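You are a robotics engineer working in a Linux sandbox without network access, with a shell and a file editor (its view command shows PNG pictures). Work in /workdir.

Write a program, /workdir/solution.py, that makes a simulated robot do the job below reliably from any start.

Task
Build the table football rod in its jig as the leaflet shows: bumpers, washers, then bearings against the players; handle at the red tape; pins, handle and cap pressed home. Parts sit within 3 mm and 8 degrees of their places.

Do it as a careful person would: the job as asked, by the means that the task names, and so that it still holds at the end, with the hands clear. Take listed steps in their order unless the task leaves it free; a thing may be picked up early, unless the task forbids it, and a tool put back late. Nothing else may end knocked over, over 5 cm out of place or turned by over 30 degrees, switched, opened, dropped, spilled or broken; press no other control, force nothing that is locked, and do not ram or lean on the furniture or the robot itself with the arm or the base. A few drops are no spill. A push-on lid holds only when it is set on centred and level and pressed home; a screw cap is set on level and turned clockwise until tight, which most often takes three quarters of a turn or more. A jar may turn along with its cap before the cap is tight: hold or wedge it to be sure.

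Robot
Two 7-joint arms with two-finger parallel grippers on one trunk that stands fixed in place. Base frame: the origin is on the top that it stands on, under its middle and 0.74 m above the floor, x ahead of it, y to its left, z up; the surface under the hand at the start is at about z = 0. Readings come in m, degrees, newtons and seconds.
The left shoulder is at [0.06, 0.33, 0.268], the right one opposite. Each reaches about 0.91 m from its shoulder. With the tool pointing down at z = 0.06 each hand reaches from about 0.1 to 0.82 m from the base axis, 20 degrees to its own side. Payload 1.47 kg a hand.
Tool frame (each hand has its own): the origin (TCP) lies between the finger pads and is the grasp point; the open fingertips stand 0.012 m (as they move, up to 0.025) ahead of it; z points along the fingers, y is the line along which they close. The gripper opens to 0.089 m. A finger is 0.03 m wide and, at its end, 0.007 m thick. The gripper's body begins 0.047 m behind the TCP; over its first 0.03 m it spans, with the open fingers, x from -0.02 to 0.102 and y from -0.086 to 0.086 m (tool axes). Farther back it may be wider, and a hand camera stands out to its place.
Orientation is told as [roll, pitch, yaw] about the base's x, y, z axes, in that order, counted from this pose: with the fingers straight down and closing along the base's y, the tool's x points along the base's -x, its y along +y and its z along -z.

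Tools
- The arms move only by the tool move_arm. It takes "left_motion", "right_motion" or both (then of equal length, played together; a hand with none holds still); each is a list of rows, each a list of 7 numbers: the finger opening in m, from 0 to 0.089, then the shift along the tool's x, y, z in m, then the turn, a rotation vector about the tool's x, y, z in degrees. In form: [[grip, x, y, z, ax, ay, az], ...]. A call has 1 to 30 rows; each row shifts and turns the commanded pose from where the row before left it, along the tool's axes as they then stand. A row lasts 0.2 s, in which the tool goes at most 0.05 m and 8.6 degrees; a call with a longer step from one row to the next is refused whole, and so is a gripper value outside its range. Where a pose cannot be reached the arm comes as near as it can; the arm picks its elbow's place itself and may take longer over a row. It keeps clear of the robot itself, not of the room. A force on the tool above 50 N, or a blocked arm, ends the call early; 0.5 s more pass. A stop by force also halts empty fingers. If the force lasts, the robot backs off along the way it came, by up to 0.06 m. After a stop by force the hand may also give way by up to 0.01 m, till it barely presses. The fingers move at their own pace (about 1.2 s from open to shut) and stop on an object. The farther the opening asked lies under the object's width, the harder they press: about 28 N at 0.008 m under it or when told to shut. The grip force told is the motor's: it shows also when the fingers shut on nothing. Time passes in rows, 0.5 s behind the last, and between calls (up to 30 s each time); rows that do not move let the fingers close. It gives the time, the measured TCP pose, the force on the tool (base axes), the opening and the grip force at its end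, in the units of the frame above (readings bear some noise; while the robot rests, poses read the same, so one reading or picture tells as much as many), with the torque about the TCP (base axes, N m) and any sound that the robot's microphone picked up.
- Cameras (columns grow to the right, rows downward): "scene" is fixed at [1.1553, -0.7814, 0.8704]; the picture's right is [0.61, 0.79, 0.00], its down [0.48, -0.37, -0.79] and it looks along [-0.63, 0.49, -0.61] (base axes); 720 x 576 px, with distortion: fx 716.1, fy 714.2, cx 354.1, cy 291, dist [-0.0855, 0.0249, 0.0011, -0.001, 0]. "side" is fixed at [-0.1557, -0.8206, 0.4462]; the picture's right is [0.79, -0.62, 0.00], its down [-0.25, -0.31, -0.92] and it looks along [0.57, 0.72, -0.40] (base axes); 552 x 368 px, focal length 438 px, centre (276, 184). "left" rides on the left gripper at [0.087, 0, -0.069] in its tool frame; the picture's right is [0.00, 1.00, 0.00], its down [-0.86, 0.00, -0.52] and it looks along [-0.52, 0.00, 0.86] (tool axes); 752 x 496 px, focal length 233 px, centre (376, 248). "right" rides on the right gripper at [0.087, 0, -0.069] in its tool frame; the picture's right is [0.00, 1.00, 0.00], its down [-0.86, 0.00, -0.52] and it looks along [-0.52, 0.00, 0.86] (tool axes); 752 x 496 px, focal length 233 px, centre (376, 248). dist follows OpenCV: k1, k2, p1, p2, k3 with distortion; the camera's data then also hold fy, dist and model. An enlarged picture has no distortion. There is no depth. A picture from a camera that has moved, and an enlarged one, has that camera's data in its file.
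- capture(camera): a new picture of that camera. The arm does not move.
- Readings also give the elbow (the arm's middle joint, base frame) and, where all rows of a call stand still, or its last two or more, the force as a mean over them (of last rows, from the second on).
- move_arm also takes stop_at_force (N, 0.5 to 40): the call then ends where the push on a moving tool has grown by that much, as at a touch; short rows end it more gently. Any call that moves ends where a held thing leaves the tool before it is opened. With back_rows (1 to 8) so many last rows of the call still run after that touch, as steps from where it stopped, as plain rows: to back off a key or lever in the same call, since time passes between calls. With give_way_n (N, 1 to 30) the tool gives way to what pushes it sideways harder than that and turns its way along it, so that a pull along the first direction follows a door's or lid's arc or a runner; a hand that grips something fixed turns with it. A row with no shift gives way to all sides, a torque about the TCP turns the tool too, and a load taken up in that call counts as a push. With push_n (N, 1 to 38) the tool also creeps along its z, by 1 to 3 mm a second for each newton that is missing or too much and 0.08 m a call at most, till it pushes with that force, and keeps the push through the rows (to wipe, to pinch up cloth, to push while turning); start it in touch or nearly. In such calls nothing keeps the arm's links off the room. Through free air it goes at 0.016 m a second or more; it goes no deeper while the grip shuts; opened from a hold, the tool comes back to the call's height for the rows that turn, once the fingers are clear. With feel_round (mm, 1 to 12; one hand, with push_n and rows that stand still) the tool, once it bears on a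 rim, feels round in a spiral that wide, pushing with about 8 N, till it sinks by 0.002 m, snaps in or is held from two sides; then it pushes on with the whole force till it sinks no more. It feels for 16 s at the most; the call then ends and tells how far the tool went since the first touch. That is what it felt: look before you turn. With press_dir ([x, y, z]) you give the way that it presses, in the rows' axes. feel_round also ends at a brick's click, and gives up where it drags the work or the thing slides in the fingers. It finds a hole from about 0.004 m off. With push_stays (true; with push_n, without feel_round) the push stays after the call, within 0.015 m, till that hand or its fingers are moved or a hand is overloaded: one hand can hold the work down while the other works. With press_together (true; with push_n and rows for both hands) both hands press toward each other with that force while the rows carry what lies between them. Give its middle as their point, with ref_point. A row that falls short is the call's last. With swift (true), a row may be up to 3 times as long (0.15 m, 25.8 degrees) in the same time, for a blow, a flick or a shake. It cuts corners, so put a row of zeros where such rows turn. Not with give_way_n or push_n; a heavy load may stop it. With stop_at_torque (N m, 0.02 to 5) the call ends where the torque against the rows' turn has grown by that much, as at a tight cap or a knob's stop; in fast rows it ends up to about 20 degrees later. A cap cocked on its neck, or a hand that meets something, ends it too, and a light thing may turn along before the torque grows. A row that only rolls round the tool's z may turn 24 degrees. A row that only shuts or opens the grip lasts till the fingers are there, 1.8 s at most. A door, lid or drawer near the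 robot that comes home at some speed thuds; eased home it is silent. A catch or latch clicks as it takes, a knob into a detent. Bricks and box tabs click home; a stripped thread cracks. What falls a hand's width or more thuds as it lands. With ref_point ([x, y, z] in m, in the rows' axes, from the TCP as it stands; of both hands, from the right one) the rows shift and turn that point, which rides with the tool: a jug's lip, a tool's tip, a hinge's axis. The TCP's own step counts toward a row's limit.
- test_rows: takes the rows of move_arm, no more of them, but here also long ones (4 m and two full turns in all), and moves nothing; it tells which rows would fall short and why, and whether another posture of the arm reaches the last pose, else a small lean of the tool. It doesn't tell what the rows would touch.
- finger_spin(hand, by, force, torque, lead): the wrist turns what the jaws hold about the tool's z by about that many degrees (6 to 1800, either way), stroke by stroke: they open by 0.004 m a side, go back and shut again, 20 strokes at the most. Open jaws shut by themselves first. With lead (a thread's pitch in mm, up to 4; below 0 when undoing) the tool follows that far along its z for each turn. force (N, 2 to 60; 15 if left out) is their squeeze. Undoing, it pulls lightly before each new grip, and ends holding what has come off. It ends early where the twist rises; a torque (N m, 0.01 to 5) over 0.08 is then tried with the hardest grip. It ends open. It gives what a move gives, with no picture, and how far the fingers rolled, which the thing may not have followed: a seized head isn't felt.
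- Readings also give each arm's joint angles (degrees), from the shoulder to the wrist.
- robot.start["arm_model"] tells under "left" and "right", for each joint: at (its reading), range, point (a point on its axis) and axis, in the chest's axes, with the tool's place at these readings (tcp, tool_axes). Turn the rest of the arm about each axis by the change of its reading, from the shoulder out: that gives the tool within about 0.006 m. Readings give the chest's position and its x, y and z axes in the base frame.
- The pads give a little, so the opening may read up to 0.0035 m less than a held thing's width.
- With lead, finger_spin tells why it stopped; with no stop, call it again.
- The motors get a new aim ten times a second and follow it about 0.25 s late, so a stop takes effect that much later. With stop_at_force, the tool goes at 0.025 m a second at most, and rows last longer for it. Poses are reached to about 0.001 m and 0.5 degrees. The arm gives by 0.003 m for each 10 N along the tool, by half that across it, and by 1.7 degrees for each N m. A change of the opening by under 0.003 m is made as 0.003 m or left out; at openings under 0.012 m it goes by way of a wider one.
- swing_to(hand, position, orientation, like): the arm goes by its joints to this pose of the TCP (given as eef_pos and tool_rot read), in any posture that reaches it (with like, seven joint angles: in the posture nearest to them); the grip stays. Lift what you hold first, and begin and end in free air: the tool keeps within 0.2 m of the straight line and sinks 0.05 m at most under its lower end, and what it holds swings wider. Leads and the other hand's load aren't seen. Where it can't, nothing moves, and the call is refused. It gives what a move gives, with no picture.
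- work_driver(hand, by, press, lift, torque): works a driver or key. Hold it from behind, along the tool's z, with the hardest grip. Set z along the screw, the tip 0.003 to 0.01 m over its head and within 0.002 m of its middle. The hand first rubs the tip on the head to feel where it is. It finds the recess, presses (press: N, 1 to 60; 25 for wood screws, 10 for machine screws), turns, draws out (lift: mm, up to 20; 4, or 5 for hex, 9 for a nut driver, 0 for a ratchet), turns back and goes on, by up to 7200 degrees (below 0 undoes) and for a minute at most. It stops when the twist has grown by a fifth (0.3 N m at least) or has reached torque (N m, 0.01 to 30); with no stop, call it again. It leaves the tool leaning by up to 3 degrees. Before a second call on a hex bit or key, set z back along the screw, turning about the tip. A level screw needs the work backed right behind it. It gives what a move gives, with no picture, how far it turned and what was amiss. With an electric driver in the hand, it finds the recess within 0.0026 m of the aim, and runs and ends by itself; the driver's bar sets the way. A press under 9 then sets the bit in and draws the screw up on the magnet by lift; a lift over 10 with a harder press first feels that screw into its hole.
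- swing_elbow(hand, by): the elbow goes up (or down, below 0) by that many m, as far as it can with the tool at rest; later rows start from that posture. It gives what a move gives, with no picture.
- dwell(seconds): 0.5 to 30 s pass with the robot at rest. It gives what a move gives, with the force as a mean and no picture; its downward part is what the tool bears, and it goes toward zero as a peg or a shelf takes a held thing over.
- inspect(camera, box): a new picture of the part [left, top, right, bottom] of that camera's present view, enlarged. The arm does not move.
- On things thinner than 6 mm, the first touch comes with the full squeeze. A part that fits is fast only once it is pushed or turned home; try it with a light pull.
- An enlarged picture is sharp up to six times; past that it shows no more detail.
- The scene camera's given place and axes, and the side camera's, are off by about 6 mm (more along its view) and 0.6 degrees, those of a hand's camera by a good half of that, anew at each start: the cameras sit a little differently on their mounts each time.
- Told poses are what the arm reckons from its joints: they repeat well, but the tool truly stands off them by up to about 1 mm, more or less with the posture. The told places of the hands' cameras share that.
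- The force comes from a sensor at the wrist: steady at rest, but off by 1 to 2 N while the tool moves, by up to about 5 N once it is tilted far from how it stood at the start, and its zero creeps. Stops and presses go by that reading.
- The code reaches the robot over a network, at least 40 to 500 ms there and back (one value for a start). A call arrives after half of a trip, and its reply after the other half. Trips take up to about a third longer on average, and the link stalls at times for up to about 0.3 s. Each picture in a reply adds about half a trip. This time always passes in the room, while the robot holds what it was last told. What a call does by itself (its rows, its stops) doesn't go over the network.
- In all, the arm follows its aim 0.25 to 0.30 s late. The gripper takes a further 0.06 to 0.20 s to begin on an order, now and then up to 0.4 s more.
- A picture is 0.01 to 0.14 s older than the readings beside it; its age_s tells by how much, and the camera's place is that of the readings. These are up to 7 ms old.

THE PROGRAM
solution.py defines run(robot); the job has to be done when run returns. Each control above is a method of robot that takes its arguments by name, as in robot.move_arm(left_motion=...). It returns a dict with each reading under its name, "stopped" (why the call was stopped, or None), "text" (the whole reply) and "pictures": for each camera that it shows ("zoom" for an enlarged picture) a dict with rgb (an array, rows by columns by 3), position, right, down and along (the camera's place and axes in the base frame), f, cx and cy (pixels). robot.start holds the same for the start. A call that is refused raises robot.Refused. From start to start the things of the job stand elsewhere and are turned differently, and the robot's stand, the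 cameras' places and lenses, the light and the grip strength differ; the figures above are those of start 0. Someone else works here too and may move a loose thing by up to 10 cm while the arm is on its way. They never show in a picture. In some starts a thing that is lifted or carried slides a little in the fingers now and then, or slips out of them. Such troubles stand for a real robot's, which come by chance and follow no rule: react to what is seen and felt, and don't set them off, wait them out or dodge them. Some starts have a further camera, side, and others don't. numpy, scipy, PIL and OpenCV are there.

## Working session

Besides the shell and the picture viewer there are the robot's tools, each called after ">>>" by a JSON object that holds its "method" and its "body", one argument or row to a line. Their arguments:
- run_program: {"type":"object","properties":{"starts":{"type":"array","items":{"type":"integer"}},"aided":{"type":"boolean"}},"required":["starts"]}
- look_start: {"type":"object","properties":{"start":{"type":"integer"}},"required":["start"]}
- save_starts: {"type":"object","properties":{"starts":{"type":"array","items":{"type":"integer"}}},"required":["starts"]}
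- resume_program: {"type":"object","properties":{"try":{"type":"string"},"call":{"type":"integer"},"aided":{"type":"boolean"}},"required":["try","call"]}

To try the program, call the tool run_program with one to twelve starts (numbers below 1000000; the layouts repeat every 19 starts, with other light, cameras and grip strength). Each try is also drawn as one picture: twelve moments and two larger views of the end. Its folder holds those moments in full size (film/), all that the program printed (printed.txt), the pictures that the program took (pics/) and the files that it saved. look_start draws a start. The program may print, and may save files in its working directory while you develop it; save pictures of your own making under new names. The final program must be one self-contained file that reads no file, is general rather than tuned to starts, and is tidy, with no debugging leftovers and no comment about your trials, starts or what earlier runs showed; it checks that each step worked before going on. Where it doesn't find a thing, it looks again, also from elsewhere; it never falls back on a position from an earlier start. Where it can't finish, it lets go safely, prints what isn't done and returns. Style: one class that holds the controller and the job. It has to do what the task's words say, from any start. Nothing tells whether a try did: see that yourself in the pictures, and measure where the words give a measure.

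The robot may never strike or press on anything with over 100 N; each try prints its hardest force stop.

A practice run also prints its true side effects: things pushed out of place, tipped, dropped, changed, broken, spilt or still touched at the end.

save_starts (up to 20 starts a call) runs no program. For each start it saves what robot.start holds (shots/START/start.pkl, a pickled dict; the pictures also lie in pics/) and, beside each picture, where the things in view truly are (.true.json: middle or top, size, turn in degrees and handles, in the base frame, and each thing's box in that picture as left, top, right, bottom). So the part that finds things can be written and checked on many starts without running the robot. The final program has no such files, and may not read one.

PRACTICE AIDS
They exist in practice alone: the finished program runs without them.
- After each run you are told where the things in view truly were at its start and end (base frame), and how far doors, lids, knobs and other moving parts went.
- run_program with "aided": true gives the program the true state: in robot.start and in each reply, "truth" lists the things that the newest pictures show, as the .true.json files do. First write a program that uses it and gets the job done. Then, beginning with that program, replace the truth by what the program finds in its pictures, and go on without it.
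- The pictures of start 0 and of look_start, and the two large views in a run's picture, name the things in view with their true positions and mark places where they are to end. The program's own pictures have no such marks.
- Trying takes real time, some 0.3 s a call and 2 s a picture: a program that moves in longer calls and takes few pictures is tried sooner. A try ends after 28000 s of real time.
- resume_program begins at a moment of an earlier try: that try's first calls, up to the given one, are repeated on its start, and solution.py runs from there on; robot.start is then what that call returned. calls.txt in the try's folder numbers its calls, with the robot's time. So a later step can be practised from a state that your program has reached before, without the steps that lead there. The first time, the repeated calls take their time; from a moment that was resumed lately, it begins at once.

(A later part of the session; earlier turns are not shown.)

```bash
cd /workdir && ls && wc -l src/* && cat dev_r.py && cat build.sh && cat dev_a.py
```

```text
__pycache__
build.sh
c.sh
cal0_0.npy
cal0_1.npy
dev.py
dev_a.py
dev_collect.py
dev_r.py
ed.py
kin.py
lg.sh
lib0.py
mont.py
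off.py
pics
runs
shots
solution.py
src
src_bak1
start0
t1.py
t2.py
t3.py
t4.py
t5.py
t6.py
t7.py
t8.py
t9.py
top.py
tr.py
v.py
vw.py
  141 src/a_head.py
  169 src/b_shapes.py
  227 src/b_sight.py
  346 src/c_motion.py
  255 src/d_vision.py
  195 src/e_handling.py
  389 src/f_job.py
    4 src/z_run.py
 1726 total
def run(robot):
    b=restore(Dev,robot,glob.glob('/workdir/runs/050_start204/ck_bumpers.pkl')[0]); REC.b=b; L=b.robot.log
    d=b.all_of('dish')[0]; p=spot(d.pose)+Z*.015
    b.park('right')
    for yaw,sl in ((180,0),(90,50),(270,50),(0,35),(180,40)):
        pose=b.viewpoint('left',p,.17,yaw,sl); m=b.rate('left',pose[None],.04)[0]; L('RATE',yaw,sl,m)
        if m>0: b.travel('left',pose); b.snap('left',p,.11)
    b.set_grip('left',0.0)
    t=frame([spot(d.pose)[0]-.045,spot(d.pose)[1],.004+tip_reach(0)],attitude(90))
    b.travel('left',shifted(t,Z*.06)); b.settle('left',shifted(t,Z*.03)); b.move('left',t,step=.005,stop_at_force=4.0)
    for i in range(4): b.shift('left',X*.01,step=.004,stop_at_force=8.0)
    b.shift('left',-X*.005); b.shift('left',Z*.06)
    h=b.visit(p,.2); b.snap(h,p,.2)
#!/bin/bash
# build.sh [dev files...]  -> solution.py
cd /workdir; cat src/[a-y]_*.py "$@" > solution.py; python3 -m py_compile solution.py
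# dev: records pictures, fits and steps
_mv,_fit=make_view,fit
PEEK=();TRU=()
REC=SimpleNamespace(n=0,b=None,quiet=0)
def make_view(picture,pose,hidden,hand=None):
    v=_mv(picture,pose,hidden,hand); v.rgb=picture['rgb']; return v
def fit(views,kind,pose,spread,scenery=(),axes=np.eye(3),reach=0.003):
    p,m=_fit(views,kind,pose,spread,scenery,axes,reach)
    if not REC.quiet and kind!='screw':
        d=inverse(frame(spot(pose),axes))@p@inverse(pose)@frame(spot(pose),axes)
        REC.b.robot.log('   fit',kind,'v%s'%[v.n for v in views],'m%.2f'%m,(spot(p)*1e3).round(1).tolist(),'h%.1f'%heading(axis(p,0)),'d',(spot(d)*1e3).round(1).tolist(),Rotation.from_matrix(d[:3,:3]).as_rotvec(degrees=True).round(1).tolist())
        for v in views: pickle.dump((v.n,kind,pose,p,m,spread,[(a,b.colour,b.corners,b.solid) for a,b in scenery] if 0 else None),open('fits.pkl','ab'))
    return p,m
class Dev(RodBuilder):
    def enlarge(s,hand,box):
        REC.b=s; v=RodBuilder.enlarge(s,hand,box); s.count=v.n=getattr(s,'count',0)+1
        pickle.dump(dict(rgb=cv2.imencode('.png',v.rgb)[1],f=v.f,centre=v.centre,pose=v.pose,hand=hand,tool=s.pose(hand),width=s.width(hand),things=[(t.name,t.kind,t.pose) for t in s.things],held={h:x and (x[0].name,x[1]) for h,x in s.held.items()}),open('v%03d.pkl'%v.n,'wb'))
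        s.robot.log('   pic',v.n); return v
    def detect(s,views,kind,*a):
        REC.quiet=1; r=RodBuilder.detect(s,views,kind,*a); REC.quiet=0
        s.robot.log('  DETECT',kind,[((spot(p)*1e3).round().astype(int).tolist(),round(heading(axis(p,0))),round(m,2)) for m,p in r]); return r
    def look_in_hand(s,hand,toward=None):
        g=s.held[hand][1]; k=s.held[hand][0].kind; v=RodBuilder.look_in_hand(s,hand,toward); d=inverse(s.held[hand][1])@g
        s.robot.log('  INHAND',k,'ok' if v else 'SLID',(spot(inverse(s.held[hand][1]))-spot(inverse(g))).round(4)*1e3,round(angle_between(d,np.eye(4)),1)); return v
    def find_again(s,thing):
        was=spot(thing.pose); RodBuilder.find_again(s,thing); s.robot.log('  FOUND',thing.name,(was*1e3).round(),'->',(spot(thing.pose)*1e3).round(),'upright'*int(upright(thing.pose)))
    def plan(s,thing,*a,**k):
        p=RodBuilder.plan(s,thing,*a,**k); g=thing.pose@p.way.pose
        s.robot.log('  PLAN',thing.name,p.hand,'direct' if p.direct else 'via %s'%(spot(p.goal)*1e3).round(),'%.2f'%p.mark,'w%.0f dem%.2f'%(p.way.width*1e3,p.way.demerit)); return p
    def peek(s,point,span=0.09,hand=None,cams=('scene','side')):
        for c in cams:
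            P=s.robot.start['pictures'].get(c)
            if P is None: continue
            v=SimpleNamespace(f=P['f'],centre=np.array([P['cx'],P['cy']]),pose=told_pose(P)); m=project(v,point); h=max(P['rgb'].shape[1]/12,v.f*span/2/depth_of(v,point)); hh=np.array([h,h*.8])
            m=np.clip(m,hh,np.array(P['rgb'].shape[1::-1])-hh)
            im=s.robot.inspect(camera=c,box=[int(x) for x in (*(m-hh),*(m+hh))])['pictures']['zoom']['rgb']; cv2.imwrite('k%04d_%s.png'%(s.robot.n,c),im[...,::-1])
        if hand: im=s.snap(hand,point,0.06).rgb; cv2.imwrite('k%04d_%s.png'%(s.robot.n,hand),im[...,::-1])
    def feel_down(s,hand,goal,force=3.0):
        kind=s.held[hand][0].kind; r=RodBuilder.feel_down(s,hand,goal,force); s.robot.log('   above %.1f'%(r*1e3))
        if kind in PEEK and spot(goal)[2]>0.04: s.peek(spot(goal)-Z*.018,hand=hand)
        return r
    def insist(s,name,step,*a):
        REC.b=s; dump(s,'ck_'+name.replace(' ','_'))
        if name==getattr(s,'until',None): raise SystemExit
        def logged(*a):
            try: r=step(*a)
            except Lost as e: s.robot.log('STEP',name,'LOST'); print(name,'LOST'); raise
            s.robot.log('STEP',name,r,'snaps',s.snaps)
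            if TRU: tru(s,*TRU)
            if not r: print(name,'again')
            return r
        RodBuilder.insist(s,name,logged,*a)
def fresh(robot,until=None):
    b=Dev(Proxy(robot,robot.start)); REC.b=b; b.until=until
    try: b.build()
    except SystemExit: pass
    dump(b,'end')
def again(robot,run,name,until=None,ck=None):
    b=restore(Dev,robot,glob.glob(f'/workdir/runs/{run}*/ck_{ck or name}.pkl')[0]); REC.b=b; b.until=until; b.take_stock=lambda:None
    if run=='020':
        for k in ('cap','handle'):
            t=b.all_of(k)[0]; p=t.pose; t.pose=LIES[k]; b.update(t,p)
    steps=b.steps(); names=[s[0].replace(' ','_') for s in steps]; b.steps=lambda: steps[names.index(name):]
    try: b.build()
    except SystemExit: pass
    dump(b,'end')
import glob
def raw(robot,run,name,n=0):
    b=restore(Dev,robot,glob.glob(f'/workdir/runs/{run}*/ck_{name}.pkl')[0]); REC.b=b; b.state=robot.start; b.robot.n=n
    for h in HANDS: b.aim[h]=b.pose(h); b.held[h]=None; b.opening[h]=max(0.0,b.width(h))
    return b
def tru(b,*names):
    r=b.robot.r.capture(camera='scene'); t=r.get('truth'); t=t if isinstance(t,list) else [x for v in t.values() for x in (v if isinstance(v,list) else [v])]
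    b.robot.log('TRUTH',*[(x['name'],x['centre'],x.get('yaw'),x.get('tilt')) for x in t if isinstance(x,dict) and any(n in x.get('name','') for n in names)])
```

```bash
cd /workdir && cat src/a_head.py src/b_shapes.py
```

```text
"""Builds the table football rod in its jig with two arms and their hand cameras."""

from itertools import product
from types import SimpleNamespace

import cv2
import numpy as np
from scipy.optimize import least_squares
from scipy.spatial import ConvexHull
from scipy.spatial.transform import Rotation

HANDS = ("left", "right")
SIDE = {"left": 1.0, "right": -1.0}
OTHER = {"left": "right", "right": "left"}
X, Y, Z = np.eye(3)
MM = 0.001
MAX_OPENING = 0.089


def unit(vector):
    return np.asarray(vector, float) / np.linalg.norm(vector)


def turn(axis, degrees):
    return Rotation.from_rotvec(np.multiply.outer(degrees, unit(axis)), degrees=True).as_matrix()


def heading(vector):
    return np.degrees(np.arctan2(vector[..., 1], vector[..., 0]))


def wrap(degrees, period=360.0):
    return (degrees + period / 2) % period - period / 2


def attitude(yaw, pitch=0.0, roll=0.0):
    """Tool axes as columns. A positive pitch raises the camera's side of the hand."""
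    return turn(Z, yaw) @ turn(Y, pitch) @ turn(X, roll) @ np.diag([-1.0, 1.0, -1.0])


def frame(position=(0.0, 0.0, 0.0), axes=np.eye(3)):
    """A pose, or a stack of them, as 4 by 4 matrices."""
    position = np.asarray(position, float)
    pose = np.zeros(np.broadcast_shapes(position.shape[:-1], axes.shape[:-2]) + (4, 4))
    pose[..., :3, :3], pose[..., :3, 3], pose[..., 3, 3] = axes, position, 1.0
    return pose


def spot(pose):
    return pose[..., :3, 3]


def axis(pose, index):
    return pose[..., :3, index]


def placed(pose, points):
    """Points of a frame, told in the frame that its pose is told in."""
    return np.asarray(points, float) @ np.swapaxes(pose[..., :3, :3], -1, -2) + (
        spot(pose)[..., None, :] if pose.ndim > 2 else spot(pose))


def inverse(pose):
    return np.linalg.inv(pose)


def shifted(pose, offset):
    return frame(offset) @ pose


def turned_about(pose, point, degrees, direction=Z):
    return frame(point, turn(direction, degrees)) @ shifted(pose, -np.asarray(point))


def level_axes(pose):
    return turn(Z, heading(axis(pose, 0)))


def upright(pose):
    return abs(axis(pose, 0)[2]) > 0.9


def angle_between(first, second):
    return float(np.degrees(np.linalg.norm(Rotation.from_matrix(first[:3, :3].T @ second[:3, :3]).as_rotvec())))


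def tip_reach(opening):
    """How far the fingertips stand ahead of the TCP at this opening."""
    return float(np.interp(opening, [0.0, 0.016, 0.032, 0.045, 0.06, 0.089],
                           [0.0241, 0.0249, 0.0246, 0.0235, 0.021, 0.0122]))


def lattice(low, high, spacing):
    """Points on the faces of a box."""
    lines = [np.linspace(a, b, int(np.ceil(abs(b - a) / spacing)) + 1) for a, b in zip(low, high)]
    points = np.stack(np.meshgrid(*lines), -1).reshape(-1, 3)
    return points[(np.isclose(points, low) | np.isclose(points, high)).any(1)]


def hand_cloud(opening):
    """Points on the gripper in the tool frame, and the room that each of them needs."""
    half, tip = opening / 2 / MM, tip_reach(opening) / MM
    finger = [((-11, half, tip - 4), (11, half + 7, tip), 5, 0),
              ((-15, half, tip - 34), (15, half + 7, tip - 4), 8, 0),
              ((-9, half + 7, tip - 42), (9, half + 13.5, tip - 8), 9, 0),
              ((-14, half + 4, tip - 58), (14, half + 22, tip - 42), 14, 2),
              ((-16, 10, -47), (16, 52 + half * 0.6, tip - 58), 20, 3),
              ((-22, 10, -77), (30, 66 + half * 0.45, -47), 26, 4),
              ((30, 12, -100), (102, 46, -50), 25, 4),
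              ((-43, 12, -150), (43, 45, -64), 29, 4)]
    points = [lattice(low, high, spacing) for low, high, spacing, _ in finger]
    room = np.concatenate([np.full(len(part), row[3]) for part, row in zip(points, finger)])
    points = np.concatenate(points)
    return np.concatenate([points, points * [1, -1, 1]]) * MM, np.tile(room, 2) * MM


def project(view, points):
    local = (np.asarray(points, float) - spot(view.pose)) @ view.pose[:3, :3]
    return view.centre + view.f * local[..., :2] / np.maximum(local[..., 2:], 1e-4)


def sight(view, pixels):
    flat = (np.asarray(pixels, float) - view.centre) / view.f
    return np.concatenate([flat, np.ones_like(flat[..., :1])], -1) @ view.pose[:3, :3].T


def on_plane(view, pixels, origin, normal=Z):
    """Where the lines of sight meet a plane."""
    rays, eye = sight(view, pixels), spot(view.pose)
    return eye + rays * (((origin - eye) @ normal) / (rays @ normal))[..., None]


def twist(values):
    """The pose that a shift and a rotation vector stand for."""
    return frame(values[:3], Rotation.from_rotvec(values[3:]).as_matrix())


def told_pose(picture):
    axes = np.column_stack([picture["right"], picture["down"], picture["along"]])
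    return frame(picture["position"], Rotation.from_matrix(axes).as_matrix())


def piece(colour, corners, solid=True):
    """A convex piece of a drawing, from its corners in mm. Markings are not solid."""
    corners = np.array(corners, float) * MM
    return SimpleNamespace(colour=colour, corners=corners, solid=solid, low=corners.min(0), high=corners.max(0),
                           planes=np.unique(ConvexHull(corners).equations.round(7), axis=0))


def block(colour, x, y, z, solid=True):
    x, y, z = [(-side, side) if np.isscalar(side) else side for side in (x, y, z)]
    return piece(colour, [(a, b, c) for a in x for b in y for c in z], solid)


def gap_to(pose, part, point):
    """From the box round a piece to a point, in the piece's axes."""
    local = (point - spot(pose)) @ pose[:3, :3]
    return local - np.clip(local, part.low, part.high)


def circle(radius, count=28):
    angles = np.linspace(0.0, 2 * np.pi, count, endpoint=False)
    return radius * np.column_stack([np.cos(angles), np.sin(angles)])


def turned(colour, profile, z=0.0, y=0.0, solid=True):
    """A piece that is round about x, from pairs of x and radius."""
    return piece(colour, [(x, y + a, z + b) for x, radius in profile for a, b in circle(radius)], solid)


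def dot(colour, x, y, z, radius):
    return piece(colour, [(x + a, y + b, z + c) for a, b in circle(radius, 20) for c in (-0.1, 0.1)], False)


def jaws(profile):
    """The two halves of a V block, from pairs of x and z."""
    return [piece("yellow", [(sign * x, y, z) for x, z in profile for y in (-19.8, 19.8)]) for sign in (-1, 1)]


def extent(kind):
    """The middle of a thing in its own frame, and the radius round it."""
    corners = np.concatenate([part.corners for part in DRAWINGS[kind]])
    middle = (corners.min(0) + corners.max(0)) / 2
    return middle, float(np.linalg.norm(corners - middle, axis=1).max())


def half_length(kind):
    return max(part.high[0] for part in DRAWINGS[kind])


# The kit. Players and chests have their origin under the pin hole and x toward the head; round parts
# have x along their axis, toward the pin's point and toward the mouth of the cap and of the handle.
STATIONS = (-170, 0, 170)
SCREWS = np.array([(x, y, 12.0) for x in (-62.0, 38.0) for y in (-85.0, 85.0)]) * MM
NESTS = [(kind, x, y, wide, long) for x in (-34, 34)
         for kind, y, wide, long in (("bumper", 117, 17, 15), ("washer", 69, 18.5, 6.5), ("bearing", 21, 23.5, 18))]
NESTS += [("cap", 34, -52, 15, 15), ("handle", -34, -80, 19, 59)]
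MARKINGS = [turned("red", [(-365, 8.1), (-345, 8.1)], solid=False)] + [dot("black", x, 0, 8, 2.6) for x in STATIONS]
DRAWINGS = {
    "player": [block("yellow", 20, 15, (0, 6.5)), *jaws([(4.6, 6.5), (4.6, 9.3), (10.2, 15), (20, 15), (20, 6.5)]),
               dot("black", 0, 0, 6.5, 2.8), block("white", (-35.4, -20.7), 12.5, (8, 23.6)),
               block("yellow", (-58.8, -35.4), 8.4, (11, 20)), block("black", (-72.3, -58.8), 10.6, (9.5, 22)),
               turned("skin", [(24, 6), (30, 10), (37.6, 10.2)], 15.5),
               turned("hair", [(37.6, 10.5), (42.5, 9), (46.2, 4)], 15.5)],
    "chest": [*jaws([(4.6, 8), (4.6, 5.6), (10.2, 0), (19.8, 0), (19.8, 8)]), block("yellow", 19.8, 14.8, (8, 13.7)),
              dot("black", 0, 0, 13.7, 2.9), block("white", 18.8, (8, 12), (13.6, 13.8), False),
              block("white", 18.8, (-12, -8), (13.6, 13.8), False)],
    "pin": [turned("black", [(-4, 5.3), (-3.2, 6), (4, 6)]), turned("steel", [(4, 2.15), (31.3, 2.15), (33, 1)])],
    "bumper": [turned("black", [(-11, 13), (11, 13)])],
    "washer": [turned("white", [(-2.5, 14.5), (2.5, 14.5)])],
    "bearing": [turned("blue", [(-14, 19.6), (-10.8, 19.6)]), turned("blue", [(-10.8, 14), (10.8, 14)]),
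                turned("blue", [(10.8, 19.6), (14, 19.6)])],
    "cap": [turned("grey", [(-10.8, 11.1), (10.8, 11.1)])],
    "handle": [turned("black", [(-54.5, 14.8), (54.5, 14.8)])],
    "rod": [turned("steel", [(x, 7.9), (x + 110, 7.9)]) for x in range(-440, 440, 110)] + MARKINGS,
    "markings": MARKINGS,
    "gleam": [turned("steel", [(x, 6.4), (x + 55, 6.4)]) for x in range(-440, 440, 55)] + MARKINGS[:1],
    "rest": [block("wood", 15, 25, (0, 14))] + [block("wood", x, 10, (14, 26)) for x in ((-15, -9), (9, 15))],
    "jig": [block("wood", (-73, 60), 215, (0, 12))]
           + [block("wood", 24, (y - 19, y + 19), (12, 30)) for y in STATIONS]
           + [block("wood", (51, 59), (y - 10, y + 10), (12, 47)) for y in STATIONS],
    "screw": [dot("screw", 0, 0, 0, 4)],
    "tray": [block("wood", 66, 142, (0, 6))]
            + [block("wood", (x - wide, x + wide), (y - long, y + long), (6, 11)) for _, x, y, wide, long in NESTS],
    "pin block": [block("wood", 14, 60, (0, 25))],
    "dish": [piece("white", [(x + 22 * np.sign(x), y + 22 * np.sign(y), z) for x, y in circle(10, 18) @ turn(Z, 5)[:2, :2]
                             for z in (2, 18)]),
             turned("white", [(x, y) for x, y in circle(17.5, 18) if y > 1], 20.5)],
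    "leaflet": [piece("white", [(x, y, z) for x, z in ((0, 0), (148, 264), (148, 0)) for y in (-210, 210)])],
}
COLOURS = {"table": (112, 74, 68), "wood": (187, 152, 95), "yellow": (215, 180, 45), "white": (225, 225, 225),
           "black": (24, 21, 21), "blue": (50, 90, 170), "grey": (130, 130, 133), "steel": (150, 145, 145),
           "screw": (150, 150, 155), "skin": (225, 175, 140), "hair": (55, 38, 32), "red": (200, 40, 35)}

# How many of each there are, the mark of a sure match, and the patch that gives one away: its colours,
# its size and its place on the thing (mm).
KIT = {kind: SimpleNamespace(count=count, sure=sure, colours=colours.split(), size=size, patch=patch)
       for kind, count, sure, colours, size, patch in (
           ("jig", 1, 0.4, "wood", (133, 430), (-6.5, 0, 12)),
           ("leaflet", 1, 0.5, "white", (30, 400), (15, 0, 20)),
           ("tray", 1, 0.4, "wood", (132, 284), (0, 0, 6)),
           ("rod", 1, 0.4, "red", (14, 18), (-355, 0, 0)),
           ("player", 3, 0.36, "yellow wood", (34, 34), (0, 0, 10)),
           ("chest", 3, 0.36, "yellow wood white", (38, 38), (0, 0, 10)),
           ("pin block", 1, 0.4, "wood", (28, 120), (0, 0, 25)),
           ("rest", 2, 0.45, "wood", (30, 50), (0, 0, 14)),
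           ("dish", 1, 0.4, "white grey", (60, 60), (0, 0, 18)),
           ("bearing", 2, 0.45, "blue", (28, 28), (0, 0, 0)),
           ("handle", 1, 0.5, "black", (100, 100), (0, 0, 0)),
           ("bumper", 2, 0.6, "black", (22, 22), (0, 0, 0)),
           ("washer", 2, 0.55, "white", (14, 14), (0, 0, 0)),
           ("cap", 1, 0.42, "grey", (18, 18), (0, 0, 0)),
           ("pin", 3, 0.58, "black", (9, 9), (0, 0, 0)))}
FIXTURES = ("jig", "leaflet", "tray", "pin block", "rest", "dish")
IN_TRAY = ("bumper", "washer", "bearing", "cap", "handle")

# For the larger things, the turns that are tried (to either side, and their step) and the shifts (m).
SWEEPS = {"jig": (12.0, 1.5, 0.02), "leaflet": (9.0, 3.0, 0.08), "tray": (12.0, 2.0, 0.02), "rod": (6.0, 0.5, 0.006),
          "pin block": (12.0, 4.0, 0.012), "rest": (6.0, 6.0, 0.01), "dish": (45.0, 10.0, 0.01),
          "handle": (180.0, 10.0, 0.02)}

# How the parts lie when they are the right way up, and how those stand that have fallen on an end.
LIES = {kind: frame() for kind in KIT}
LIES.update({kind: frame(Z * DRAWINGS[kind][0].high[2], turn(Z, -90.0 if kind == "cap" else 90.0)) for kind in IN_TRAY},
            pin=frame(Z * 0.0065, turn(Y, 8.0)), rod=frame(Z * 0.022, turn(Z, 90.0)))
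UPENDED = {kind: frame(Z * half_length(kind), turn(Y, 90.0)) for kind in IN_TRAY[:4]}
END_FOR_END = frame(axes=turn(Z, 180.0))

# Ways to take a part that lies with its x level: the closing line's turn from its y, its width there,
# the gripped spot along x and up, how far the tips pass it, the least height of the tips over the
# table (all mm), the hand's pitches, how far off the pad's middle the spot may be, and a demerit.
# A part sits exactly in the jaws only in the way without demerit; the others serve to fetch it out.
LEANS = (0, -15, 15, -30, 30)
GRIPS = {
    "player": [(0, 40, (0, 10), 7, 1.5, LEANS, 0, 0.0), (0, 25, (-39, 16), 7, 1.5, LEANS[:3], 0, 0.15),
               (0, 21, (-66, 16), 7, 1.5, LEANS, 8, 0.4)],
    "chest": [(0, 30, (0, 12), 3.2, 8.8, (0,), 0, 0.0), (0, 40, (0, 5), 4, 1, LEANS, 8, 0.1),
              (90, 40, (0, 7), 5, 1, LEANS, 8, 0.1)],
    "pin": [(0, 12, (0, 0), 5, 0.8, (-8, 0, -15), 0, 0.0), (0, 12, (0, 0), 3.5, 0.8, LEANS, 8, 0.1),
            (25, 12, (0, 0), 4, 0.8, LEANS, 8, 0.2), (-25, 12, (0, 0), 4, 0.8, LEANS, 8, 0.2),
            (90, 8.4, (0, 4.4), 1.8, 8.8, (0, -10, 10, -20, 20), 9, 0.3)],
    "bumper": [(0, 26, (0, 0), 6, 1.5, LEANS, 0, 0.0)],
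    "washer": [(0, 29, (0, 0), 7, 1.5, LEANS, 0, 0.0)],
    "bearing": [(0, 39, (0, 0), 9, 1.5, LEANS, 0, 0.0)],
    "cap": [(0, 22, (0, 0), 5, 1.5, LEANS, 0, 0.0)],
    "handle": [(0, 30, (0, 0), 7, 1.5, LEANS, 0, 0.0)],
}
UPENDED_GRIPS = {kind: [(yaw, GRIPS[kind][0][1], (0, 0), depth, 0.8, (-20, -30), aside, 0.0) for yaw in range(0, 180, 30)]
                 for kind, depth, aside in (("bumper", 5, 0), ("washer", 2, 9), ("bearing", 9, 0), ("cap", 5, 0))}
SQUEEZE = {"bumper": 0.003}
HOVER = 0.05

FAIR = 0.2

# Places in the jig and on the rod (m): heights over the table, and distances from the rod's middle.
PLAYER_FLOOR, ROD_HEIGHT, CHEST_TOP = 0.030, 0.0455, 0.060
ROD_END = 0.440
SEATS = {"bumper": 0.201, "washer": 0.2145, "bearing": 0.231, "cap": 0.435, "handle": 0.425}
THREAD = {"bumper": 0.026, "washer": 0.02, "bearing": 0.03, "cap": 0.0145, "handle": 0.066}
ON_ROD = (3, 0.5, 0.3, 0, 0.5, 0.5)
FINGER_EDGE = 0.015
FINGERTIP = ((-0.015, 0.004), (-0.011, 0.0), (0.011, 0.0), (0.015, 0.004))
PRESS, PUSH_FITS = 34.0, 5
GIVE = 0.0003
PECKS = ((0, 0), (0, 1.3), (0, -1.3), (-1.3, 0), (1.3, 0), (0, 2.6), (0, -2.6), (-1.3, 1.3), (-1.3, -1.3), (1.3, 1.3),
         (1.3, -1.3), (-2.6, 0), (2.6, 0))

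# Where the hands stand to look over the table: how far ahead, how far to their sides, and their pitch.
STANDS = ((0.42, 0.25, 12.0), (0.28, 0.18, 0.0))
OTHER_STANDS = ((0.34, 0.14, 12.0), (0.42, 0.42, 12.0), (0.26, 0.34, 0.0))
```

```bash
cd /workdir && cat src/c_motion.py
```

```text
class Trouble(Exception):
    """The job cannot go on. Its argument says why."""


class Lost(Exception):
    """A thing has left the fingers. Its argument is that thing."""


class RodBuilder:
    """Drives the robot and does the job. Lengths are in m, angles in degrees, forces in N."""

    def __init__(self, robot):
        self.robot = robot
        self.state = robot.start
        self.arms = robot.start["arm_model"]
        self.chest = np.array(robot.start["chest position"])
        self.bias = {hand: np.zeros(3) for hand in HANDS}
        self.aim = {hand: self.pose(hand) for hand in HANDS}
        self.opening = {hand: min(MAX_OPENING, self.width(hand)) for hand in HANDS}
        self.shoulder = {hand: self.chest + self.arms[hand]["point"][0] for hand in HANDS}
        self.mount, self.lens = {}, {}
        for hand in HANDS:
            picture = robot.start["pictures"][hand]
            tool = frame(spot(self.pose(hand)), np.array(self.arms[hand]["tool_axes"]).T)
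            self.mount[hand] = inverse(tool) @ told_pose(picture)
            self.lens[hand] = picture["f"], np.array([picture["cx"], picture["cy"]]), picture["rgb"].shape[1::-1]
        self.mount_error = {hand: np.eye(4) for hand in HANDS}
        self.things = []
        self.table = None
        self.held = {hand: None for hand in HANDS}
        self.snaps = 0
        self.walls = [(frame(self.chest * [1, 1, 0]), block("grey", 45, 45, (0, 600)))]
        self.walls += [(frame(self.shoulder[hand] * [1, 1, 0], turn(Z, yaw)), block("white", half, half, (0, top)))
                       for hand in HANDS for yaw in (0.0, 30.0, 60.0) for half, top in ((45, 330), (52, 12))]

    # ------------------------------------------------------------------ readings

    def read(self, reply):
        self.state = reply
        self.snaps += sum(line.count("snap") for line in reply["text"].splitlines() if line.startswith("heard"))

    def pose(self, hand):
        roll, pitch, yaw = self.state[hand + "_tool_rot"]
        return frame(self.state[hand + "_eef_pos"] - self.bias[hand], attitude(yaw, pitch, roll))

    def joints(self, hand):
        return np.array(self.state[hand + "_joint angles"], float)

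    def width(self, hand):
        return self.state[hand + "_grip_width"]

    def force(self, hand):
        return np.array(self.state[hand + "_contact_force"])

    def held_pose(self, hand):
        return self.pose(hand) @ inverse(self.held[hand][1])

    def mind_hold(self):
        """Fingers that reach the opening asked for hold nothing."""
        for hand in HANDS:
            if self.held[hand] and self.width(hand) < self.opening[hand] + 0.0007:
                thing = self.held[hand][0]
                thing.pose, self.held[hand] = self.held_pose(hand), None
                raise Lost(thing)

    # ------------------------------------------------------------------ kinematics and clearance

    def chain(self, hand, angles):
        """The tool's poses, and each joint's point and axis, for rows of joint angles."""
        arm = self.arms[hand]
        pose = frame(np.tile(self.chest, (len(angles), 1)))
        points, spins = [], []
        for point, spin, change in zip(arm["point"], arm["axis"], (angles - arm["at"]).T):
            points.append(placed(pose, [point])[:, 0])
            spins.append(pose[:, :3, :3] @ unit(spin))
            swing = turn(spin, change)
            pose = pose @ frame(point - swing @ point, swing)
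        tool = Rotation.from_matrix(np.array(arm["tool_axes"]).T).as_matrix()
        return pose @ frame(arm["tcp"], tool), np.stack(points, 1), np.stack(spins, 1)

    def postures(self, hand, poses, seeds=None):
        """Joint angles with the elbow up for tool poses, and the degrees left to the nearest stop."""
        if seeds is None:
            seeds = np.tile([0.0, 0.0, 0.0, 125.0, 0.0, 55.0, 0.0], (len(poses), 1))
            wrist = spot(poses) - 0.2 * axis(poses, 2) - self.shoulder[hand]
            seeds[:, 0] = heading(wrist) * self.arms[hand]["axis"][0][2]
            tool, _, spins = self.chain(hand, seeds)
            across = np.einsum("ni,ni->n", np.cross(axis(tool, 1), axis(poses, 1)), spins[:, 6])
            seeds[:, 6] = np.degrees(np.arctan2(across, np.einsum("ni,ni->n", axis(tool, 1), axis(poses, 1))))
        angles = np.array(seeds, float)
        low, high = np.array(self.arms[hand]["range"]).T
        for _ in range(30):
            tool, points, spins = self.chain(hand, angles)
            tilt = Rotation.from_matrix(poses[:, :3, :3] @ tool[:, :3, :3].swapaxes(1, 2)).as_rotvec()
            error = np.hstack([spot(poses) - spot(tool), 0.3 * tilt])
            lever = np.concatenate([np.cross(spins, spot(tool)[:, None] - points), 0.3 * spins], 2)
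            solver = lever @ np.linalg.inv(lever.swapaxes(1, 2) @ lever + 1e-4 * np.eye(6))
            wish = np.radians(angles) * [0, 0, -0.5, 0, 0, 0, 0]
            rest = error - np.einsum("nji,nj->ni", lever, wish)
            step = wish + np.einsum("nji,ni->nj", solver, rest)
            angles += np.degrees(step / np.maximum(1.0, np.abs(step).max(1, keepdims=True) / 0.4))
            angles[:, 6] = wrap(angles[:, 6])
            angles[:, :6] = np.clip(angles[:, :6], low[:6], high[:6])
        spare = np.minimum(angles - low, high - angles)
        spare[:, 3] = np.minimum(spare[:, 3], angles[:, 3] - 25.0)
        return angles, np.where(np.linalg.norm(error, axis=1) < 0.002, spare.min(1), -90.0)

    def pieces(self, skip=()):
        """The pieces of all known things that no hand holds, each with its thing's pose."""
        skip = [thing.name for thing in skip] + [held[0].name for held in self.held.values() if held]
        return [(thing.pose, part) for thing in self.things if thing.name not in skip for part in DRAWINGS[thing.kind]]

    def clearance(self, clouds, room, skip=(), enough=0.03):
        """How much more than its room each cloud of points keeps from the things in the room."""
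        least = np.full(len(clouds), enough)
        reach = enough + np.max(room)
        low, high = clouds.min(1) - reach, clouds.max(1) + reach
        for pose, part in self.walls + self.pieces(skip):
            middle, half = placed(pose, (part.low + part.high) / 2), (part.high - part.low) / 2
            extent = np.abs(pose[:3, :3]) @ half
            near = ((middle + extent > low) & (middle - extent < high)).all(1)
            if part.solid and near.any():
                local = (clouds[near] - spot(pose)) @ pose[:3, :3]
                outside = np.maximum(part.low - local, local - part.high)
                distance = np.sqrt((np.maximum(outside, 0.0) ** 2).sum(2)) + np.minimum(outside.max(2), 0.0)
                if len(part.planes) == 5:
                    distance = np.maximum(distance, (local @ part.planes[:, :3].T + part.planes[:, 3]).max(2))
                least[near] = np.minimum(least[near], (distance - room).min(1))
        return least

    def arm_clearance(self, hand, angles, opening, skip=(), load=()):
        """The same for the forearm, the hand and points that the hand carries, table included."""
        tool, points, spins = self.chain(hand, angles)
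        local, room = hand_cloud(opening)
        local = np.concatenate([local, np.reshape(load, (-1, 3))])
        room = np.concatenate([room, np.zeros(len(load))])
        elbow, wrist, flange = points[:, 3], points[:, 5], spot(tool) - 0.24 * axis(tool, 2)
        links = [elbow + (wrist - elbow) * share for share in np.linspace(0.3, 1.0, 7)]
        links += [flange, flange + 0.05 * axis(tool, 2), flange + 0.09 * axis(tool, 2)]
        clouds = np.concatenate([placed(tool, local), np.stack(links, 1)], 1)
        room = np.concatenate([room, np.full(len(links), 0.058)])
        over_table = (clouds[:, :, 2] - room)[:, room > 0].min(1)
        return np.minimum(self.clearance(clouds, room, skip), over_table)

    def rate(self, hand, poses, opening, skip=(), ample=0.006):
        """Marks tool poses from 1 (roomy and well in reach) down to below 0 (not possible)."""
        angles, spare = self.postures(hand, poses)
        marks = np.minimum((spare - 4.0) / 14.0, 1.0)
        able = marks > 0
        if able.any():
            free = np.minimum(self.arm_clearance(hand, angles[able], opening, skip) / ample, 1.0)
            marks[able] = np.minimum(marks[able], free) * 0.8 + 0.1 * (marks[able] + free) * (free > 0)
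        return marks

    # ------------------------------------------------------------------ moves

    def rows(self, hand, goal, step, least=1):
        """Rows that lead from the present aim to a pose along a straight line."""
        change = inverse(self.aim[hand]) @ goal
        spin = Rotation.from_matrix(change[:3, :3]).as_rotvec(degrees=True)
        count = int(np.ceil(max(least, np.linalg.norm(spot(change)) / step, np.linalg.norm(spin) / 8.0)))
        shifts = Rotation.from_rotvec(-np.outer(np.arange(count) / count, spin), degrees=True).apply(spot(change)) / count
        return [[self.opening[hand], *map(float, shift), *map(float, spin / count)] for shift in shifts]

    def still(self, hand, count=1):
        return [[self.opening[hand]] + [0.0] * 6] * count

    def play(self, motions, **options):
        """Plays the rows of one or both hands. Returns False if they did not run to their end."""
        length = max(len(rows) for rows in motions.values())
        motions = {hand: rows + self.still(hand, length - len(rows)) for hand, rows in motions.items()}
        for start in range(0, length, 30):
            part = {hand: rows[start:start + 30] for hand, rows in motions.items()}
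            self.read(self.robot.move_arm(**{hand + "_motion": rows for hand, rows in part.items()}, **options))
            cut = bool(self.state["stopped"]) or "out of reach" in self.state["text"]
            for hand, rows in part.items():
                before = after = self.aim[hand]
                for row in rows:
                    after = after @ twist([*row[1:4], *np.radians(row[4:])])
                way = spot(after) - spot(before)
                if cut and "on the row's line" in self.state["text"] and np.linalg.norm(way) > 1e-6:
                    after = shifted(before, unit(way) * ((spot(self.pose(hand)) - spot(before)) @ unit(way)))
                elif cut or "push_n" in options or "give_way_n" in options:
                    after = self.pose(hand)
                slack = 0.004 + 3 * GIVE * np.linalg.norm(self.force(hand))
                self.aim[hand] = after if np.linalg.norm(spot(after) - spot(self.pose(hand))) < slack else self.pose(hand)
            self.mind_hold()
            if cut:
                return False
        return True

    def move_all(self, poses, step=0.02, rest=0, **options):
        """Moves one hand or both to their poses, so that they arrive together."""
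        count = max(len(self.rows(hand, pose, step)) for hand, pose in poses.items())
        return self.play({hand: self.rows(hand, pose, step, count) + self.still(hand, rest) for hand, pose in poses.items()},
                         **options)

    def move(self, hand, pose, step=0.04, **options):
        return self.move_all({hand: pose}, step, **options)

    def shift(self, hand, offset, **options):
        return self.move(hand, shifted(self.aim[hand], offset), **options)

    def shift_both(self, offset, **options):
        return self.move_all({hand: shifted(self.aim[hand], offset) for hand in HANDS}, **options)

    def press(self, goals, ways, force, snaps=1):
        """Pushes tools on along their ways in short steps, in line with their goals and keeping pace with each
        other, till all bear the force or so many snaps are heard. Eases off, and returns how short they stayed."""
        zero, snaps = {hand: self.force(hand) for hand in goals}, self.snaps + snaps
        for _ in range(50):
            errors = {hand: spot(goal) - spot(self.pose(hand)) for hand, goal in goals.items()}
            short = {hand: errors[hand] @ ways[hand] for hand in goals}
            felt = {hand: self.force(hand) - zero[hand] for hand in goals}
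            least = min(-felt[hand] @ ways[hand] for hand in goals)
            if least > force - 1.0 or self.snaps >= snaps or np.mean(list(short.values())) < -0.006:
                break
            steps = {hand: 0.75 * GIVE * (ways[hand] * min(force + 1.0, least + 5.0) + felt[hand])
                     + 0.5 * (errors[hand] - ways[hand] * short[hand]) for hand in goals}
            if not self.move_all({hand: shifted(self.aim[hand], steps[hand]) for hand in goals}):
                break
        self.move_all({hand: shifted(self.pose(hand), -ways[hand] * 0.003) for hand in goals}, step=0.0005)
        self.move_all({hand: shifted(self.aim[hand], -ways[hand] * 0.007) for hand in goals}, step=0.004)
        return short

    def settle(self, hand, pose, within=0.0005):
        """Moves to a pose and takes out what the joints' friction leaves of the way."""
        self.move(hand, pose, step=0.02, rest=1)
        for _ in range(6):
            error = spot(pose) - spot(self.pose(hand))
            if np.linalg.norm(error) < within or np.linalg.norm(error) > 0.004:
                break
            self.shift(hand, error * 0.5)

    def set_grip(self, hand, opening):
        self.opening[hand] = float(np.clip(opening, 0.0, MAX_OPENING))
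        self.play({hand: self.still(hand)})

    def grip_both(self, opening):
        self.opening = {hand: opening for hand in HANDS}
        self.play({hand: self.still(hand) for hand in HANDS})

    def swing(self, hand, pose, angles):
        roll, pitch, yaw = Rotation.from_matrix(pose[:3, :3] @ np.diag([-1.0, 1.0, -1.0])).as_euler("xyz", degrees=True)
        try:
            self.read(self.robot.swing_to(hand=hand, position=(spot(pose) + self.bias[hand]).tolist(),
                                          orientation=[roll, pitch, yaw], like=angles.tolist()))
        except self.robot.Refused:
            return self.move(hand, pose)
        self.aim[hand] = self.pose(hand) if self.state["stopped"] else pose
        self.mind_hold()
        return not self.state["stopped"]

    def route(self, hand, goal):
        """Postures that lead to a goal posture with the arm and its load clear of the room."""
        ends = np.array([self.joints(hand), goal])
        poses = self.chain(hand, ends)[0]
        load = ()
        if self.held[hand]:
            thing, grasp = self.held[hand]
            load = placed(inverse(grasp), np.concatenate([lattice(part.low, part.high, 0.03)
                                                          for part in DRAWINGS[thing.kind] if part.solid]))
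        wanted = min(0.02, self.arm_clearance(hand, ends, self.opening[hand], load=load).min() - 0.002)
        best = -np.inf, None
        for rise, hub in ((0, 0), (0, 0.12), (0.04, 0), (0.04, 0.16), (0.1, 0), (0.08, 0.22), (0.15, 0.3)):
            stops = list(ends)
            if rise:
                raised, spare = self.postures(hand, shifted(poses, Z * rise), ends)
                stops[1:1] = list(raised[spare > 0])
            if hub:
                middle = ends.mean(0)[None]
                pose = self.chain(hand, middle)[0]
                outward = (spot(pose)[0] - self.shoulder[hand]) * [1, 1, 0]
                pose[0, :3, 3] += unit(outward) * (np.clip(np.linalg.norm(outward), 0.27, 0.42) - np.linalg.norm(outward))
                pose[0, 2, 3] = max(hub, spot(poses)[:, 2].mean())
                middle, spare = self.postures(hand, pose, middle)
                stops[len(stops) // 2:len(stops) // 2] = list(middle[spare > 0])
            way = np.concatenate([np.linspace(a, b, 3 + int(np.abs(b - a).max() / 4)) for a, b in zip(stops, stops[1:])])
            free = self.arm_clearance(hand, way, self.opening[hand], load=load).min()
            if free > best[0]:
                best = free, stops
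            if free >= wanted:
                break
        return best[1]

    def travel(self, hand, pose):
        """Goes through free air to a pose, by the joints, in hops that stay near a checked path."""
        stops = self.route(hand, self.postures(hand, pose[None])[0][0])
        hops = []
        for first, last in zip(stops, stops[1:]):
            count = int(np.ceil(np.max(np.abs(last - first) / [50, 50, 50, 60, 90, 90, 170])))
            hops += list(np.linspace(first, last, max(count, 1) + 1)[1:])
        for angles, via in zip(hops, [*self.chain(hand, np.array(hops))[0][:-1], pose]):
            if not self.swing(hand, via, angles):
                return False
        return self.play({hand: self.still(hand)})

    def park(self, hand):
        pose = frame(self.shoulder[hand] * [1, 1, 0] + [0.12, SIDE[hand] * 0.27, 0.27], attitude(180 + SIDE[hand] * 60))
        if np.linalg.norm(spot(self.pose(hand)) - spot(pose)) > 0.02:
            self.travel(hand, pose)

    # ------------------------------------------------------------------ cameras

    def camera(self, hand, pose=None):
        """The whole view that the hand's camera has with the tool at a pose, without a picture."""
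        f, centre, size = self.lens[hand]
        pose = self.pose(hand) if pose is None else pose
        return SimpleNamespace(f=f, centre=centre - 0.5, size=np.array(size, float),
                               pose=pose @ self.mount[hand] @ self.mount_error[hand])

    def enlarge(self, hand, box):
        picture = self.robot.inspect(camera=hand, box=[int(round(edge)) for edge in box])["pictures"]["zoom"]
        pose = shifted(told_pose(picture) @ self.mount_error[hand], -self.bias[hand])
        return make_view(picture, pose, [(self.pose(hand), part) for part in finger_pieces(self.width(hand))], hand)

    def snap(self, hand, point, span):
        """An enlarged picture of a region, span wide, round a point."""
        camera = self.camera(hand)
        depth = max((point - spot(camera.pose)) @ axis(camera.pose, 2), 0.03)
        half = np.minimum(max(40.0, camera.f * span / depth / 2), camera.size / 2)
        middle = np.clip(project(camera, point), half, camera.size - half)
        return self.enlarge(hand, [*(middle - half), *(middle + half)])

    def viewpoint(self, hand, point, distance, yaw, slant=0.0):
        """Tool poses whose camera sees a point from this far, slant degrees off the plumb line."""
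        axes = attitude(yaw, 12.0 - slant)
        line = axes @ turn(Y, -12.0) @ Z
        return frame(point - line * distance - axes @ spot(self.mount[hand]), axes)

    def visit(self, point, distance, yaws=range(0, 360, 30), slants=(0.0, 15.0, 30.0)):
        """Brings the camera of the hand that suits best over a point. Returns that hand."""
        options = []
        for hand in HANDS:
            poses = np.array([self.viewpoint(hand, point, distance, yaw, slant) for slant in slants for yaw in yaws])
            effort = np.abs(self.postures(hand, poses)[0] - self.joints(hand)).max(1)
            marks = self.rate(hand, poses, self.opening[hand], ample=0.02) - effort / 1000
            marks -= np.repeat(np.arange(len(slants)), len(yaws)) * 0.1
            options.append((marks.max(), hand, poses[marks.argmax()]))
        mark, hand, pose = max(options, key=lambda option: option[0])
        if mark < -0.4:
            return None
        self.park(OTHER[hand])
        self.travel(hand, pose)
        return hand
```

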